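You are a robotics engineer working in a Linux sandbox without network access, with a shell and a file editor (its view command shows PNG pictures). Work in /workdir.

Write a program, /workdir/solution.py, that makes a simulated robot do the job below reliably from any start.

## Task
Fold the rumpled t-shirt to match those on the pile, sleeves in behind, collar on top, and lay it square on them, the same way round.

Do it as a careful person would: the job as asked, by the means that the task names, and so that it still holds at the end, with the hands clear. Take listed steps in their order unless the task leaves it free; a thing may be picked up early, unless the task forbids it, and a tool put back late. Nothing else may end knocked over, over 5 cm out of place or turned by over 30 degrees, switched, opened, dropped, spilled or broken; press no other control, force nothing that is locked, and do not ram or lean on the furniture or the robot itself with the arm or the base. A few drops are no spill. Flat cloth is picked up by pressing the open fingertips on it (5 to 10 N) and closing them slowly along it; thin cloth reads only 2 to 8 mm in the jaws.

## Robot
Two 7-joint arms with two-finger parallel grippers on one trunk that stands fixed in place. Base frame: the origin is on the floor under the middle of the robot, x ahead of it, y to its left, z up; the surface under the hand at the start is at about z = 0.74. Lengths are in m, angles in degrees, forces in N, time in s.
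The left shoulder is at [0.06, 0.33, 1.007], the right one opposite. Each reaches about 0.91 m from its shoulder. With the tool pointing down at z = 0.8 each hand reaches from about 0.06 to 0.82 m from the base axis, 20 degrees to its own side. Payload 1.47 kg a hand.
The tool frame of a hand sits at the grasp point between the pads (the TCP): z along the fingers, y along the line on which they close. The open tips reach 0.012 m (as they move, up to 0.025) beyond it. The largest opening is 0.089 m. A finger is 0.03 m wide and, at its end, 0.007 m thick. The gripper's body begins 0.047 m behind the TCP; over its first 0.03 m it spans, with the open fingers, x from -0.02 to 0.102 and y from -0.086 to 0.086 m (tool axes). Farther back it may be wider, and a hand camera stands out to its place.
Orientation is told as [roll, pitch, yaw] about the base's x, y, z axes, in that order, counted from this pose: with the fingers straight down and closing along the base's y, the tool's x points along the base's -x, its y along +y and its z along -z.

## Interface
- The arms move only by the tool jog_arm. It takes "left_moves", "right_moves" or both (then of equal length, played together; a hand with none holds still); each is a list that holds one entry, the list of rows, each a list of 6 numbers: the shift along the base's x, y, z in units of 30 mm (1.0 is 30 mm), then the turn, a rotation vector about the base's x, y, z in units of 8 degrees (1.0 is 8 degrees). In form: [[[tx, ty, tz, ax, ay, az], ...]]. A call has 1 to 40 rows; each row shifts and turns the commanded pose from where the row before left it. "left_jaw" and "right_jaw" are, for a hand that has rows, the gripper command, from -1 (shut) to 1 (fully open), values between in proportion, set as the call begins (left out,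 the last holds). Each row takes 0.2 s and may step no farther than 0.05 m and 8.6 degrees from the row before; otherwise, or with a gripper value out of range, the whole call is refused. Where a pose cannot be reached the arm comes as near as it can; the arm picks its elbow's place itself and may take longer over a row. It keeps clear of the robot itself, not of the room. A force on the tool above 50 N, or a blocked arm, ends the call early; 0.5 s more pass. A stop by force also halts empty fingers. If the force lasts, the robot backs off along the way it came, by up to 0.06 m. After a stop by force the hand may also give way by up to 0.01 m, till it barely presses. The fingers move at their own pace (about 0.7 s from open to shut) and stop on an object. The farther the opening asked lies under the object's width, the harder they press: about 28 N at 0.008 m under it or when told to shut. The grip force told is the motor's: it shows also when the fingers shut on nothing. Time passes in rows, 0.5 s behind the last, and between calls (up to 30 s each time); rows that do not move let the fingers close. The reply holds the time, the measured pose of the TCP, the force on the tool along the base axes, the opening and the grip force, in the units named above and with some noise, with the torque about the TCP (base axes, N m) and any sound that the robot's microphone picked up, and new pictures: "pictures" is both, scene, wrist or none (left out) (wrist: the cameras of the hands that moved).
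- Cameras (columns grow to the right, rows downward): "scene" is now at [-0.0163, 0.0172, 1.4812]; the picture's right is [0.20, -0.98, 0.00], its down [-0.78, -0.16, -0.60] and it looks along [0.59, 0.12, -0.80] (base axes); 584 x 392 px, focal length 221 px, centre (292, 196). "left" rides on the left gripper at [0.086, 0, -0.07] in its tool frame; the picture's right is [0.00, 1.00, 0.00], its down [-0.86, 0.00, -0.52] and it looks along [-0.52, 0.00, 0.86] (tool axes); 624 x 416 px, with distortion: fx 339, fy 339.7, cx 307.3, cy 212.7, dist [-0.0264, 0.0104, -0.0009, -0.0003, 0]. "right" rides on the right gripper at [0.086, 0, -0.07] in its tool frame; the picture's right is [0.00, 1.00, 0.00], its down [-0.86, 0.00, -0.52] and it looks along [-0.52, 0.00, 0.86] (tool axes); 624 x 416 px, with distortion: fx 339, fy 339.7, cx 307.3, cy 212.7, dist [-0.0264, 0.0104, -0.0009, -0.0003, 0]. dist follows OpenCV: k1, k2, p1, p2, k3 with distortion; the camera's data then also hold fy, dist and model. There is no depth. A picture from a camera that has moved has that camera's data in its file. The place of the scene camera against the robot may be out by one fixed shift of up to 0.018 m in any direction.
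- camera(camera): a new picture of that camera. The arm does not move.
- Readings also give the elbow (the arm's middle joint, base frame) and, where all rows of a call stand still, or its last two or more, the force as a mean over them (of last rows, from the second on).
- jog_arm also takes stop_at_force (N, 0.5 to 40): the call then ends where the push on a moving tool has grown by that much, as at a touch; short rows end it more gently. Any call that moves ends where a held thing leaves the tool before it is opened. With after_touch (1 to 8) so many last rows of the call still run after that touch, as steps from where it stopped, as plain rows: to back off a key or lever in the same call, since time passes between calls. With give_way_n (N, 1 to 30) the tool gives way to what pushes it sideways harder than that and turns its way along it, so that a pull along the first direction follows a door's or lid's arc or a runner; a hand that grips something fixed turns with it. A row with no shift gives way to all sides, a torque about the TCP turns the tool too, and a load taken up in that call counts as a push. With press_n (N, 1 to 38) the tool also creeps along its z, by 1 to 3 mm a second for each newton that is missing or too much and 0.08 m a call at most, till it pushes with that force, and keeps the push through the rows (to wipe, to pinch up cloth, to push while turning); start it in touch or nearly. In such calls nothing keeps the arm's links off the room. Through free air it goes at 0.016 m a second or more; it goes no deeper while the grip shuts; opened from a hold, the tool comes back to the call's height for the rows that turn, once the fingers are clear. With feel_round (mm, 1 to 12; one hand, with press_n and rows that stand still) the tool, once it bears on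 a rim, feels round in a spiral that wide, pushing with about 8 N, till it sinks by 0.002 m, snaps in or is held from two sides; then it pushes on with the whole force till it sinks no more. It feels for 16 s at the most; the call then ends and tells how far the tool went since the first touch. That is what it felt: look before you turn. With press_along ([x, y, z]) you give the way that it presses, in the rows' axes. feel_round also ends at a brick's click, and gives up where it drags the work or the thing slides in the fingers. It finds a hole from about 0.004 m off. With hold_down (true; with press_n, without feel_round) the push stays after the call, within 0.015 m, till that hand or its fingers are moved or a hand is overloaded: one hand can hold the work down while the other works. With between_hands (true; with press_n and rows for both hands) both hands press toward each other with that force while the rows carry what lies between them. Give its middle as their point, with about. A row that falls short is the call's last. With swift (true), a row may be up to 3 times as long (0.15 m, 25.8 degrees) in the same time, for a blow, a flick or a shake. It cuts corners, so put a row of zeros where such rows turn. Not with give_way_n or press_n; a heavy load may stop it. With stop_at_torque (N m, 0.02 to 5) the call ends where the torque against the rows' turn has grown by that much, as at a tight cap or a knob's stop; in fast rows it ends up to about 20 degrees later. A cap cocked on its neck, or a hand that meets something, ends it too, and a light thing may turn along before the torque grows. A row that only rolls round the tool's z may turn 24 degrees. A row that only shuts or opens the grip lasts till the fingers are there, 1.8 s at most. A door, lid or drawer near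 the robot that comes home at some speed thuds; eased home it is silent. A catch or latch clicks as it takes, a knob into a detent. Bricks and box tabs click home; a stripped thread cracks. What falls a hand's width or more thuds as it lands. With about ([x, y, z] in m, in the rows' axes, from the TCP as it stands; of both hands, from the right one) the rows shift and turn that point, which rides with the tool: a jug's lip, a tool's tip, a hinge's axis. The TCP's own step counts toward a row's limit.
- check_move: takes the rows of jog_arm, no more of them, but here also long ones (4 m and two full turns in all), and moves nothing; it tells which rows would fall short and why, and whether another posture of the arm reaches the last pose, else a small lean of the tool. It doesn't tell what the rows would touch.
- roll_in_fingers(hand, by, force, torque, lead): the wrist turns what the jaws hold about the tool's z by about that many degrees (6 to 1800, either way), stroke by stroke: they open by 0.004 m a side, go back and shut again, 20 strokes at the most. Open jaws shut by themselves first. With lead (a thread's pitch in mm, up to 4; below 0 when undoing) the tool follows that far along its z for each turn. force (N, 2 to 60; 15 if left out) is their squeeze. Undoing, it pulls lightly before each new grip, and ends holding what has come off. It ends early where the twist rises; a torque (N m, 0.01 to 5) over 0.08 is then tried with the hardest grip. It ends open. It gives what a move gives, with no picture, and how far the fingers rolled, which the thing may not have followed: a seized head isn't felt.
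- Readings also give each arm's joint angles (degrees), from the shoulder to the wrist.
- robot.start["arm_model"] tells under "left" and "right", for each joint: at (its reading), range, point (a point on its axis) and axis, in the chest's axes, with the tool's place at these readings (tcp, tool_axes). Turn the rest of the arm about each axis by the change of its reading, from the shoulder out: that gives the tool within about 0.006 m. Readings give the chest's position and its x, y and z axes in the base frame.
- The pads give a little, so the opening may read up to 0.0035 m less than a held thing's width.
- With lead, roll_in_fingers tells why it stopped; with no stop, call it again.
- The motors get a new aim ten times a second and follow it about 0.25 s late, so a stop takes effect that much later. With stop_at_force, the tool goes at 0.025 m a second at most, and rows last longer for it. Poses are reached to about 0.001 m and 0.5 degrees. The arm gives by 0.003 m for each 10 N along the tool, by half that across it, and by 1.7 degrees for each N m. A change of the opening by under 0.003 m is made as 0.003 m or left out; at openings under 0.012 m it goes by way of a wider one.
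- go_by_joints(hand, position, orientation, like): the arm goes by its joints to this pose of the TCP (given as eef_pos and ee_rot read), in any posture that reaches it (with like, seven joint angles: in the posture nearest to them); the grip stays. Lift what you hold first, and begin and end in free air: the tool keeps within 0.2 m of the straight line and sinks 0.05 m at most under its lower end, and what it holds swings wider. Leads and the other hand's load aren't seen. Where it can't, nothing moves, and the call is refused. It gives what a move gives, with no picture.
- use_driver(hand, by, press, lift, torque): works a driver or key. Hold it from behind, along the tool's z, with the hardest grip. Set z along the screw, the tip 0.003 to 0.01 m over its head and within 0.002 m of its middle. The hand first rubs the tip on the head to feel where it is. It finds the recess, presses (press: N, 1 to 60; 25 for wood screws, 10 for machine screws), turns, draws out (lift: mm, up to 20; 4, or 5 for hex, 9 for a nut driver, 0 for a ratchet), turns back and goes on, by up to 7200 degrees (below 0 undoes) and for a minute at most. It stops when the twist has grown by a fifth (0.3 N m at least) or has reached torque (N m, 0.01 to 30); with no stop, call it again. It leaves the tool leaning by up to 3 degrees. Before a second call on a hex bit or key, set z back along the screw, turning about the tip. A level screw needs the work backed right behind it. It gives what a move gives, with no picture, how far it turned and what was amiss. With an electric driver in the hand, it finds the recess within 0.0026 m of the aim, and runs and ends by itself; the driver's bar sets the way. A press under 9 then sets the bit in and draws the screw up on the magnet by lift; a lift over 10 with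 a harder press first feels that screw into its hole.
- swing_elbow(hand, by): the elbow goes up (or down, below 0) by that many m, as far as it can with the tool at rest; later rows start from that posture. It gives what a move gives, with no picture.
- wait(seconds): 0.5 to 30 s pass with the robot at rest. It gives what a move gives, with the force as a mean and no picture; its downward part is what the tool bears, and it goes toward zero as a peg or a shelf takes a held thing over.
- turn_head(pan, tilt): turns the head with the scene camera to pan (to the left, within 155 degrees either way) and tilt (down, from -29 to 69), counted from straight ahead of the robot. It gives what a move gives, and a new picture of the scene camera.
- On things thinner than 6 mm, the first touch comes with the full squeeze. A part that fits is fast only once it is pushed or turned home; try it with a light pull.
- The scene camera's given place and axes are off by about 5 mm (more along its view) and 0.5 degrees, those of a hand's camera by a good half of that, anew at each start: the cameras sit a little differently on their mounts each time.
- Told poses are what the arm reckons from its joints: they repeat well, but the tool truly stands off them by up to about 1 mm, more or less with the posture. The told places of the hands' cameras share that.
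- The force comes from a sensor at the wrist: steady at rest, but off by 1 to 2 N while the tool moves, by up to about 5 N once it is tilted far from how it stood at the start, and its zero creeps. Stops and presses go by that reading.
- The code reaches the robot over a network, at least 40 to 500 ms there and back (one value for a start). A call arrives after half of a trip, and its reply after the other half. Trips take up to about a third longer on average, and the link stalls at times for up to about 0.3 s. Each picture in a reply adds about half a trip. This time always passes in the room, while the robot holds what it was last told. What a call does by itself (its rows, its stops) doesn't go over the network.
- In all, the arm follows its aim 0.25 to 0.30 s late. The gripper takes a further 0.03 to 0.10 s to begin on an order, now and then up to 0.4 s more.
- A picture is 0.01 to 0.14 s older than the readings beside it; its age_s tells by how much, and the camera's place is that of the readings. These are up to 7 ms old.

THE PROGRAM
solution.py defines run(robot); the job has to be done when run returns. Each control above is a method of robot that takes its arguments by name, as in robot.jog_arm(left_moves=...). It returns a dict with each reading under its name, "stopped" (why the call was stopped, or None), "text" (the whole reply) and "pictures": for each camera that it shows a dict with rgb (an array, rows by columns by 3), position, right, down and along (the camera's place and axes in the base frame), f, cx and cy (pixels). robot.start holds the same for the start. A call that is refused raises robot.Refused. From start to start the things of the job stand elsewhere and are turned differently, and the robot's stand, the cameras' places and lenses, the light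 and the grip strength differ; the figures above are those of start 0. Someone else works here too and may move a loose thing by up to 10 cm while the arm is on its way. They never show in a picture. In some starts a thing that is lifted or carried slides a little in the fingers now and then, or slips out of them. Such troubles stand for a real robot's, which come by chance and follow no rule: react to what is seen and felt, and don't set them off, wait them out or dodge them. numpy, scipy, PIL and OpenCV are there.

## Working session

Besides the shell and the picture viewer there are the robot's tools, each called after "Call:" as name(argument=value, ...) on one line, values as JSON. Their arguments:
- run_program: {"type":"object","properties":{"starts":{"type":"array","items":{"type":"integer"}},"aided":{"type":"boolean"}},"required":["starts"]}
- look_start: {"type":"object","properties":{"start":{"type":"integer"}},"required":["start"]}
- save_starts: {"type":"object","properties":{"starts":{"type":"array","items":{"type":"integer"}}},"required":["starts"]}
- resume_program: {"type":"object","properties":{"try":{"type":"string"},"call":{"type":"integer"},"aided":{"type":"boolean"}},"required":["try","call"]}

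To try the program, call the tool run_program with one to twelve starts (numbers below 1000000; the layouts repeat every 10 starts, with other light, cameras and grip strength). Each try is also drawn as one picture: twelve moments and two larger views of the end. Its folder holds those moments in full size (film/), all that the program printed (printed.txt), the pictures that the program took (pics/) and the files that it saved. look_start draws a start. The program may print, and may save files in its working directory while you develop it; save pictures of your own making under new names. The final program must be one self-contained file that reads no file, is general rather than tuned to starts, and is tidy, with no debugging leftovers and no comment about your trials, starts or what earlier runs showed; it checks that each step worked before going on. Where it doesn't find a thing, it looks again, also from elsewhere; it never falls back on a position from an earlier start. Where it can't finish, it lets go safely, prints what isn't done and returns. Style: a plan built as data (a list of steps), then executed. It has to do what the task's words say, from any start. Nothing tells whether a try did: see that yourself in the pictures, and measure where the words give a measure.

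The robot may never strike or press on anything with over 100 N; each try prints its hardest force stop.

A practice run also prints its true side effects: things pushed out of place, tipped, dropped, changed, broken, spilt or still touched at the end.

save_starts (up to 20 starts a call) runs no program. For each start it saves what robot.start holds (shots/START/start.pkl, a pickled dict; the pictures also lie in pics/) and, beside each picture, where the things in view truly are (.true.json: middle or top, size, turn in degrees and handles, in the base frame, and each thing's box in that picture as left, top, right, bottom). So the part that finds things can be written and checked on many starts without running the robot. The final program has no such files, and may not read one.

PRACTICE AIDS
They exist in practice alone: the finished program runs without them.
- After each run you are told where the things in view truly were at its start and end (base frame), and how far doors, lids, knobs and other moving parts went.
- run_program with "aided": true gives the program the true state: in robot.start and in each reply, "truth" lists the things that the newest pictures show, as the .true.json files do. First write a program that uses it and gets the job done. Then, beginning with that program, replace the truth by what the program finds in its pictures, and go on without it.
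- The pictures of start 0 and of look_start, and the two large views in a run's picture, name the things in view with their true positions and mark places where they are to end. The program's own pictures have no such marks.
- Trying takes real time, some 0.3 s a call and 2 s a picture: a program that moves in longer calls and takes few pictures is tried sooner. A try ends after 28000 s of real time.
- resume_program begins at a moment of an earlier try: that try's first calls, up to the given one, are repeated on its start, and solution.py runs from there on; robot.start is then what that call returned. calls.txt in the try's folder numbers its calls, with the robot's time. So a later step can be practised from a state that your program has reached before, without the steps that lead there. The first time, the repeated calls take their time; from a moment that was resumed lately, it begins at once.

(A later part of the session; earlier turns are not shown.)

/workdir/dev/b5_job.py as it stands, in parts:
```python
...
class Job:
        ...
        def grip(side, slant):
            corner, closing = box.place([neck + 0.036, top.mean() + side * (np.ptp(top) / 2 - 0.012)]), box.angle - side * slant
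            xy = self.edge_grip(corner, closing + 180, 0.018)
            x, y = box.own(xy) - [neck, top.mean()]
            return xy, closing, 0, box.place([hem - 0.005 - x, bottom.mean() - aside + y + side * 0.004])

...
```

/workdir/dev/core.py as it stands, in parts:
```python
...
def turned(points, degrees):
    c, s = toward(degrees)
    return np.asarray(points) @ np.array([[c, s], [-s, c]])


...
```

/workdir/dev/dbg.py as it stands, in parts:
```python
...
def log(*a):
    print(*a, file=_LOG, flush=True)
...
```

View /tmp/m.png

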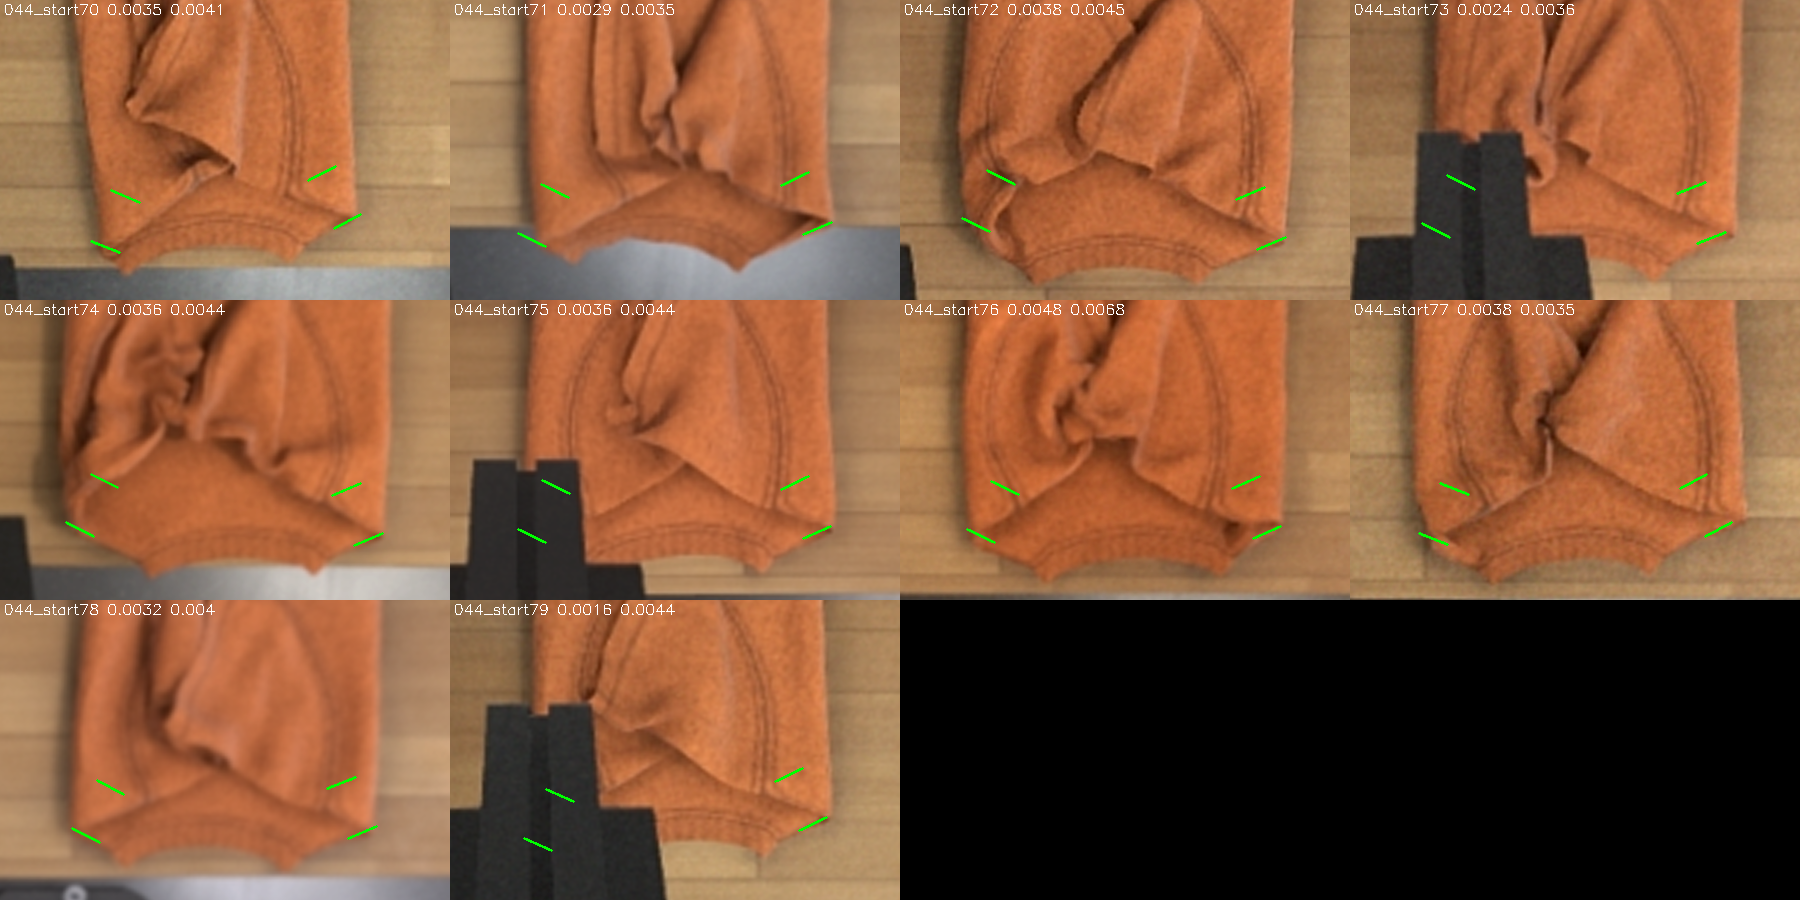

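```bash
cd /workdir/dev && cat > drag.py <<'E'
import sys,ast,re,numpy as np
from core import turned
num=lambda l:[float(x) for x in re.findall(r'-?\d+\.\d*',l)]
R=[]
for d in sys.argv[1:]:
    P=[]; ok=False; step=''; pk=pl=None; after=None; grip=None
    for l in open(d+'/log.txt',errors='replace'):
        if l[:1].isdigit():
            cur=[]
            if step.startswith('draw'):
                p=re.findall(r'\|[lr] (\[[^\]]*\]) \[[^\]]*\] F(\[[^\]]*\]) o(\S+)',l)
                if all(float(x[2])<0.02 for x in p) and eval(p[0][0])[2]<0.85: grip=p
        elif l.startswith('   piletruth'): cur.append(ast.literal_eval(l[13:])); P=cur
        elif l.startswith('END None'): ok=True
        elif l.startswith('STEP'):
            step=l[5:]
            if step.startswith('draw'): pk,pl=lastpk,lastpl
        elif l.startswith('packet'): lastpk=num(l)
        elif l.startswith('pile '):
            lastpl=num(l)
            if step.startswith('draw'): after=lastpl
    if not ok: continue
    P=sorted(P,key=lambda p:-p['centre'][2]); sh=(np.array(P[0]['centre'][:2])-P[-1]['centre'][:2])*1000
    off=turned(np.array(pl[:2])-pk[:2],-pk[4])*1000
    R.append((sh[0],'%s %s shear %3d %3d | pile-packet %4d %3d dang %5.1f | packet %d x %d flare %4.1f | after-before %3d %3d %5.1f | F %s %s o %s %s'%(d[-11:-8],d[-2:],*sh,*off,pl[4]-pk[4],pk[2]*1000,pk[3]*1000,pk[5],(after[0]-pl[0])*1000,(after[1]-pl[1])*1000,after[4]-pl[4],grip[0][1],grip[1][1],grip[0][2],grip[1][2])))
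for r in sorted(R): print(r[1])
E
python3 drag.py ../runs/03[6-9]_start* ../runs/044_start*; sed -n 1,60p x_stack.py | cut -c1-200
```

```text
036 30 shear -31  11 | pile-packet -261  -2 dang   2.3 | packet 222 x 212 flare -1.5 | after-before -10 -12  -7.1 | F [1.0, -3.0, 1.0] [1.6, 3.5, 1.0] o 0.0024 0.0049
044 76 shear -25  12 | pile-packet -269  -1 dang   1.0 | packet 228 x 227 flare -1.6 | after-before  -8 -13  -6.7 | F [0.6, -1.1, 1.1] [0.8, 1.4, 1.7] o 0.002 0.0048
044 73 shear -21   4 | pile-packet -268   0 dang  -1.7 | packet 224 x 212 flare  1.6 | after-before  -1  -6  -3.7 | F [1.4, 0.1, 2.1] [0.7, 0.1, 0.6] o 0.004 0.0052
037 48 shear -18   2 | pile-packet -257   1 dang  -1.6 | packet 226 x 217 flare  0.8 | after-before   0   2   1.4 | F [2.3, -3.9, 0.2] [1.2, 4.0, 0.4] o 0.0068 0.0076
038 52 shear -16   1 | pile-packet -263  -3 dang   2.7 | packet 233 x 196 flare  3.0 | after-before   1  -6   0.6 | F [0.4, -3.5, 0.6] [0.6, 4.3, 0.7] o 0.0052 0.0044
038 57 shear -14   3 | pile-packet -261   2 dang  -1.2 | packet 224 x 227 flare  2.7 | after-before  -6   2   0.7 | F [0.1, -7.4, 1.0] [0.8, 6.5, 0.8] o 0.0072 0.0075
036 31 shear -13   4 | pile-packet -260  -2 dang   1.5 | packet 231 x 204 flare  0.1 | after-before   0  -6  -0.5 | F [2.5, -3.3, 0.7] [0.5, 3.5, 2.9] o 0.0071 0.0076
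039 63 shear -12   2 | pile-packet -264   1 dang   0.0 | packet 221 x 198 flare  0.5 | after-before  -4  -2  -3.0 | F [1.6, -1.8, 0.9] [0.6, 2.9, 1.4] o 0.0073 0.0081
044 75 shear -12   3 | pile-packet -248   1 dang   1.8 | packet 215 x 210 flare  0.3 | after-before   1  -6  -1.9 | F [1.0, -3.9, 1.3] [1.6, 3.7, 1.7] o 0.0036 0.004
044 79 shear -12   2 | pile-packet -275   2 dang  -1.1 | packet 227 x 208 flare  1.9 | after-before  -8  -1   1.2 | F [1.4, -4.2, 2.1] [0.2, 4.3, 1.2] o 0.0071 0.0064
039 60 shear -11   2 | pile-packet -264  -1 dang   1.2 | packet 233 x 215 flare  1.6 | after-before  -5  -4  -1.4 | F [0.9, -4.4, 1.9] [1.0, 4.8, 2.3] o 0.0067 0.0061
036 33 shear -11   4 | pile-packet -268  22 dang  -0.3 | packet 233 x 218 flare  0.0 | after-before  -3   0  -1.6 | F [0.6, -3.4, 0.5] [0.9, 3.0, 0.8] o 0.0072 0.0061
037 42 shear -11   1 | pile-packet -261   3 dang   0.3 | packet 221 x 213 flare  1.3 | after-before  -4   1   0.1 | F [1.6, -3.0, 1.1] [0.2, 3.9, 1.4] o 0.0068 0.0057
037 43 shear -11   2 | pile-packet -264   3 dang  -1.3 | packet 228 x 228 flare  0.1 | after-before  -2   1  -1.1 | F [0.8, -5.0, 1.6] [0.7, 4.5, 0.3] o 0.0081 0.0039
038 53 shear -11   1 | pile-packet -255   4 dang   1.4 | packet 227 x 201 flare -0.9 | after-before  -1  -1   3.0 | F [0.9, -1.9, 0.5] [0.6, 1.9, 1.4] o 0.0072 0.0044
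038 58 shear -11   4 | pile-packet -259   1 dang   2.4 | packet 230 x 209 flare  1.5 | after-before   0  -3   3.2 | F [1.2, -3.1, 1.1] [0.2, 3.4, 0.1] o 0.0068 0.006
039 69 shear -10   1 | pile-packet -285   6 dang   0.6 | packet 234 x 210 flare -0.4 | after-before   0   1   2.1 | F [1.6, -4.0, 1.0] [0.3, 3.4, 1.4] o 0.0059 0.0063
037 40 shear -10   2 | pile-packet -266  -4 dang   0.8 | packet 226 x 214 flare  0.7 | after-before  -7   2   2.0 | F [0.7, -7.2, 1.3] [1.5, 6.7, 1.1] o 0.008 0.0067
036 32 shear -10   4 | pile-packet -264  -2 dang  -0.6 | packet 224 x 225 flare  1.6 | after-before   2  -3   2.8 | F [0.7, -3.5, 1.2] [0.2, 4.1, 0.2] o 0.0062 0.007
036 34 shear -10   3 | pile-packet -264  -3 dang  -0.7 | packet 218 x 207 flare  0.3 | after-before   0  -2  -2.5 | F [0.7, -4.9, 1.5] [1.4, 4.1, 1.7] o 0.0057 0.0051
036 36 shear -10  -1 | pile-packet -259   3 dang   0.8 | packet 229 x 211 flare -1.6 | after-before  -1   3  -0.6 | F [1.7, -0.5, 1.5] [0.8, 1.2, 1.3] o 0.0065 0.0047
038 50 shear -10   5 | pile-packet -256   0 dang   0.9 | packet 229 x 212 flare  1.3 | after-before  -4  -8  -3.1 | F [1.8, -5.2, 2.1] [0.8, 5.2, 0.5] o 0.0068 0.0072
038 51 shear -10   1 | pile-packet -255  -4 dang  -0.6 | packet 232 x 205 flare -0.1 | after-before -11  -2  -3.3 | F [1.2, -1.9, 1.6] [0.7, 2.8, 0.8] o 0.0048 0.0052
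038 55 shear -10   3 | pile-packet -255  -3 dang  -0.2 | packet 229 x 214 flare  0.3 | after-before  -4  -1   1.4 | F [-0.1, -5.0, 1.0] [0.7, 5.1, 1.4] o 0.0053 0.0081
039 61 shear -10   4 | pile-packet -252   0 dang   0.8 | packet 226 x 212 flare  1.1 | after-before  -8  -4   1.1 | F [1.1, -4.6, 0.7] [0.8, 4.6, 0.9] o 0.0067 0.0064
039 68 shear -10   3 | pile-packet -256  -2 dang   0.5 | packet 223 x 209 flare  1.2 | after-before   4  -4   0.0 | F [1.0, -0.5, 0.7] [1.0, 0.7, 1.4] o 0.0071 0.0064
044 72 shear -10   2 | pile-packet -258   4 dang   2.4 | packet 230 x 208 flare  0.7 | after-before  -4  -1  -1.5 | F [0.7, -4.8, 1.5] [0.4, 5.6, 1.2] o 0.0077 0.0061
044 78 shear -10   1 | pile-packet -260   5 dang   0.5 | packet 234 x 202 flare -1.8 | after-before  -5   2   0.7 | F [1.2, -6.3, 1.4] [1.0, 5.6, 0.8] o 0.0075 0.0065
044 74 shear  -9   2 | pile-packet -256   1 dang   0.8 | packet 217 x 194 flare -2.8 | after-before  -2   3  -0.3 | F [1.0, -3.1, 0.8] [1.4, 2.7, 2.1] o 0.0084 0.0072
036 37 shear  -9  -5 | pile-packet -262  -2 dang   3.3 | packet 230 x 220 flare -0.3 | after-before  -5  -3   1.7 | F [1.4, -4.3, 0.9] [0.3, 5.2, 0.9] o 0.007 0.0062
039 67 shear  -9   9 | pile-packet -266  -5 dang   2.4 | packet 230 x 224 flare -0.5 | after-before  -3  -9  -2.2 | F [0.8, -4.5, 1.1] [1.3, 4.8, 0.7] o 0.0056 0.0064
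044 70 shear  -8   3 | pile-packet -250   2 dang   0.0 | packet 223 x 208 flare  1.3 | after-before  -8  -6  -0.9 | F [1.3, -3.8, 0.8] [1.0, 4.0, 2.2] o 0.0075 0.0075
039 62 shear  -8   3 | pile-packet -260   0 dang   4.0 | packet 230 x 212 flare  1.4 | after-before  -3  -4  -0.3 | F [2.0, -3.3, 3.0] [1.2, 3.7, 1.3] o 0.0077 0.0053
039 66 shear  -7   2 | pile-packet -260  -3 dang   3.7 | packet 233 x 210 flare  1.1 | after-before  -1  -4   1.2 | F [0.5, -4.2, 0.9] [0.1, 3.7, 0.5] o 0.0063 0.0069
038 54 shear  -7   3 | pile-packet -256  -1 dang   1.6 | packet 224 x 220 flare -0.8 | after-before   1   2   3.1 | F [0.8, -5.3, 1.4] [0.4, 5.5, 1.2] o 0.0068 0.0047
038 56 shear  -7   0 | pile-packet -261   0 dang   3.1 | packet 229 x 210 flare  1.7 | after-before -10   1   1.3 | F [1.9, -7.0, 0.2] [0.4, 8.2, 0.6] o 0.007 0.007
039 64 shear  -7   4 | pile-packet -245   0 dang   0.4 | packet 216 x 219 flare -1.8 | after-before   3  -2  -2.7 | F [0.7, -0.9, 1.4] [1.2, 0.9, 2.1] o 0.0089 0.0076
039 65 shear  -7   7 | pile-packet -255   0 dang  -0.1 | packet 232 x 233 flare  1.6 | after-before  -3  -6  -1.8 | F [0.6, -4.2, 1.0] [1.2, 4.6, 1.1] o 0.0076 0.0069
044 71 shear  -6   6 | pile-packet -266  -4 dang   3.9 | packet 226 x 210 flare  1.7 | after-before  -3  -4   0.4 | F [1.9, -5.5, 2.0] [1.0, 5.4, 1.7] o 0.0043 0.0067
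044 77 shear  -6   4 | pile-packet -257   2 dang   2.9 | packet 226 x 217 flare -0.5 | after-before   1  -1   3.4 | F [1.9, -4.4, 0.9] [0.3, 4.6, 0.6] o 0.007 0.0058
036 38 shear   0   0 | pile-packet -267  -2 dang   0.9 | packet 234 x 207 flare -0.0 | after-before  -7  -3  -0.3 | F [0.8, -3.2, 0.0] [1.0, 3.8, 1.3] o 0.0062 0.0074

PILE_TOP = TABLE + 0.041

def tip_at(arm, xy, z, yaw, least=0):
    p = arm.leaning(xy, z + 0.02, yaw, least)
    p[:3] = np.r_[xy, z] - rotation(p).apply([0, 0, -0.02])
    return p

def slide_pile(self, way, angles):
    side = np.sign(way[-1][1] - way[0][1])
    slope = (way[-1] - way[0])[0] / abs((way[-1] - way[0])[1])
    face = np.array([0.004 - 0.11 * slope, -side * V["face"][int(side > 0)]])
    at = lambda xy, angle: pose(xy + turned(face, angle), TABLE + V["z"], 90 + angle + V["twist"][int(side > 0)], (0, 8))
    route = [at(way[0] - [0, side * 0.01], angles[0])] + [at(xy, angles[1]) for xy in way[1:]]
    log("slide", np.round(route, 3).tolist())
    self.hands.wall += 0.03
    routes = self.approach([{"left": route}], JAW_SPAN)
    self.hands.wall -= 0.03
    self.hands.reach(part(routes, 0, 1))
    self.hands.reach(part(routes, 1), speed=V["push"])
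    self.let_go({"left": (0, -side * 0.012)}, JAW_SPAN)

def stack(self):
    box, pile = self.box, self.pile
    def route(h, ray):
        arm, out = self.arm[h], toward(box.angle + 139 * SIDE[h])
        corner = box.edge[np.argmax((box.edge - box.middle) @ out - 3 * np.abs((box.edge - box.middle) @ turned(out, 90)))]
        start = corner - out * V["tow"][1]
        grip = arm.pinch_pose(start, box.angle + ray * SIDE[h], V["tow"][0]) + UP * 0.006
        (x0, y), yaw = box.own(start), grip[3] + pile.angle - box.angle
        lay = [tip_at(arm, pile.place([x, y]), PILE_TOP + z, yaw) for x, z in V["lay"] + [(x0 + V["end"], 0.022)]]
        return [grip, tip_at(arm, start, TABLE + 0.06, grip[3]), *lay]
    routes = self.take(({h: route(h, ray) for h in HANDS} for ray in V["rays"]), V["tow"][0])
    log("stack", {h: np.round(r, 3).tolist() for h, r in routes.items()})
    self.hands.carry(routes, speed=V["speed"])
    self.let_go({h: (-0.0, 0) for h in HANDS})

def pile_view(self, at):
    p = pose((max(at[0] - 0.1, 0.36), at[1] - 0.06), 1.12, 180, (30, 6))
    p = self.hands.prepare([{"left": [p, p + UP * 0.01]}])["left"][0]
    self.hands.reach({"left": [p]}, {"left": JAW_SPAN}, rest=2, pictures="wrist")

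def experiment(robot):
    J = resumed(robot, V["L"])
    J.look()
    J.box = box = boxlog(Box(J.mask, 0))
    home = J.pile.middle.copy()
    station = box.place([-box.size[0] / 2 - 0.155, 0])
    station[0] = min(station[0], home[0])
    slide_pile(J, [home, np.array([station[0], station[1] + 0.24]), station], (0, box.angle))
    a, b = (View(v.camera, TABLE + 0.03) for v in J.views())
    J.pile = pile = boxlog(Box(blobs(a.cloth & b.cloth & (GRID[..., 0] < station[0] + 0.145), 0.02)[0], 0))
    stack(J)
    J.views()
    slide_pile(J, [pile.middle, home], (pile.angle, 0))
    pile_view(J, home)
V.update(L=1, z=0.017, twist=(0, 0), end=0.0, push=0.14, face=(0.125, 0.125), rays=(139, 160, 180), speed=0.16, lay=[(0.12, 0.05), (0.0, 0.055), (-0.06, 0.04)])
```

```bash
cd /workdir; ls; ls dev; wc -l dev/b*.py dev/dbg*.py; cat dev/build.sh
```

```text
__pycache__
dev
pics
runs
shots
solution.py
start0
a_core.py
b0_head.py
b1_arm.py
b2_see.py
b3_fit.py
b4_hands.py
b5_job.py
build.sh
calls.py
chk.py
cold.py
colg.py
colv.py
colz.py
core.py
cv.py
dbg.py
dbg_tail.py
drag.py
ends.py
exp.sh
fake.py
fake2.py
fk2.py
flap.py
flatm.py
grips.py
hook2.py
hooks.py
kin.py
last.py
ld.py
lib0.py
looks.py
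metrics.py
mont.py
neck.py
neck2.py
neck3.py
neck4.py
old_b4_011.py
old_b5_008.py
old_b5_010.py
old_b5_011.py
old_b5_024.py
old_b5_034.py
old_b5_037.py
old_b5_038.py
old_b5_039pre.py
p1.py
p2.py
p3.py
p4.py
packs.py
plog.py
rep.sh
resume.py
ridge.py
seg.py
segtest.py
shear.py
stages.py
stereo.py
stk.py
story.py
t1.py
t2.py
tfit.py
towall.py
towm.py
tpl.py
vis0.py
watch.py
x_collar.py
x_pat.py
x_probe.py
x_stack.py
x_tow.py
zoom.py
   68 dev/b0_head.py
  146 dev/b1_arm.py
  115 dev/b2_see.py
  112 dev/b3_fit.py
  111 dev/b4_hands.py
  557 dev/b5_job.py
   33 dev/dbg.py
    9 dev/dbg_tail.py
 1151 total
#!/bin/bash
cd /workdir/dev
cat b0_head.py b1_arm.py b2_see.py b3_fit.py > core.py
cat core.py b4_hands.py dbg.py ${1:-b5_job.py} dbg_tail.py > ../solution.py
python3 -m py_compile ../solution.py
```

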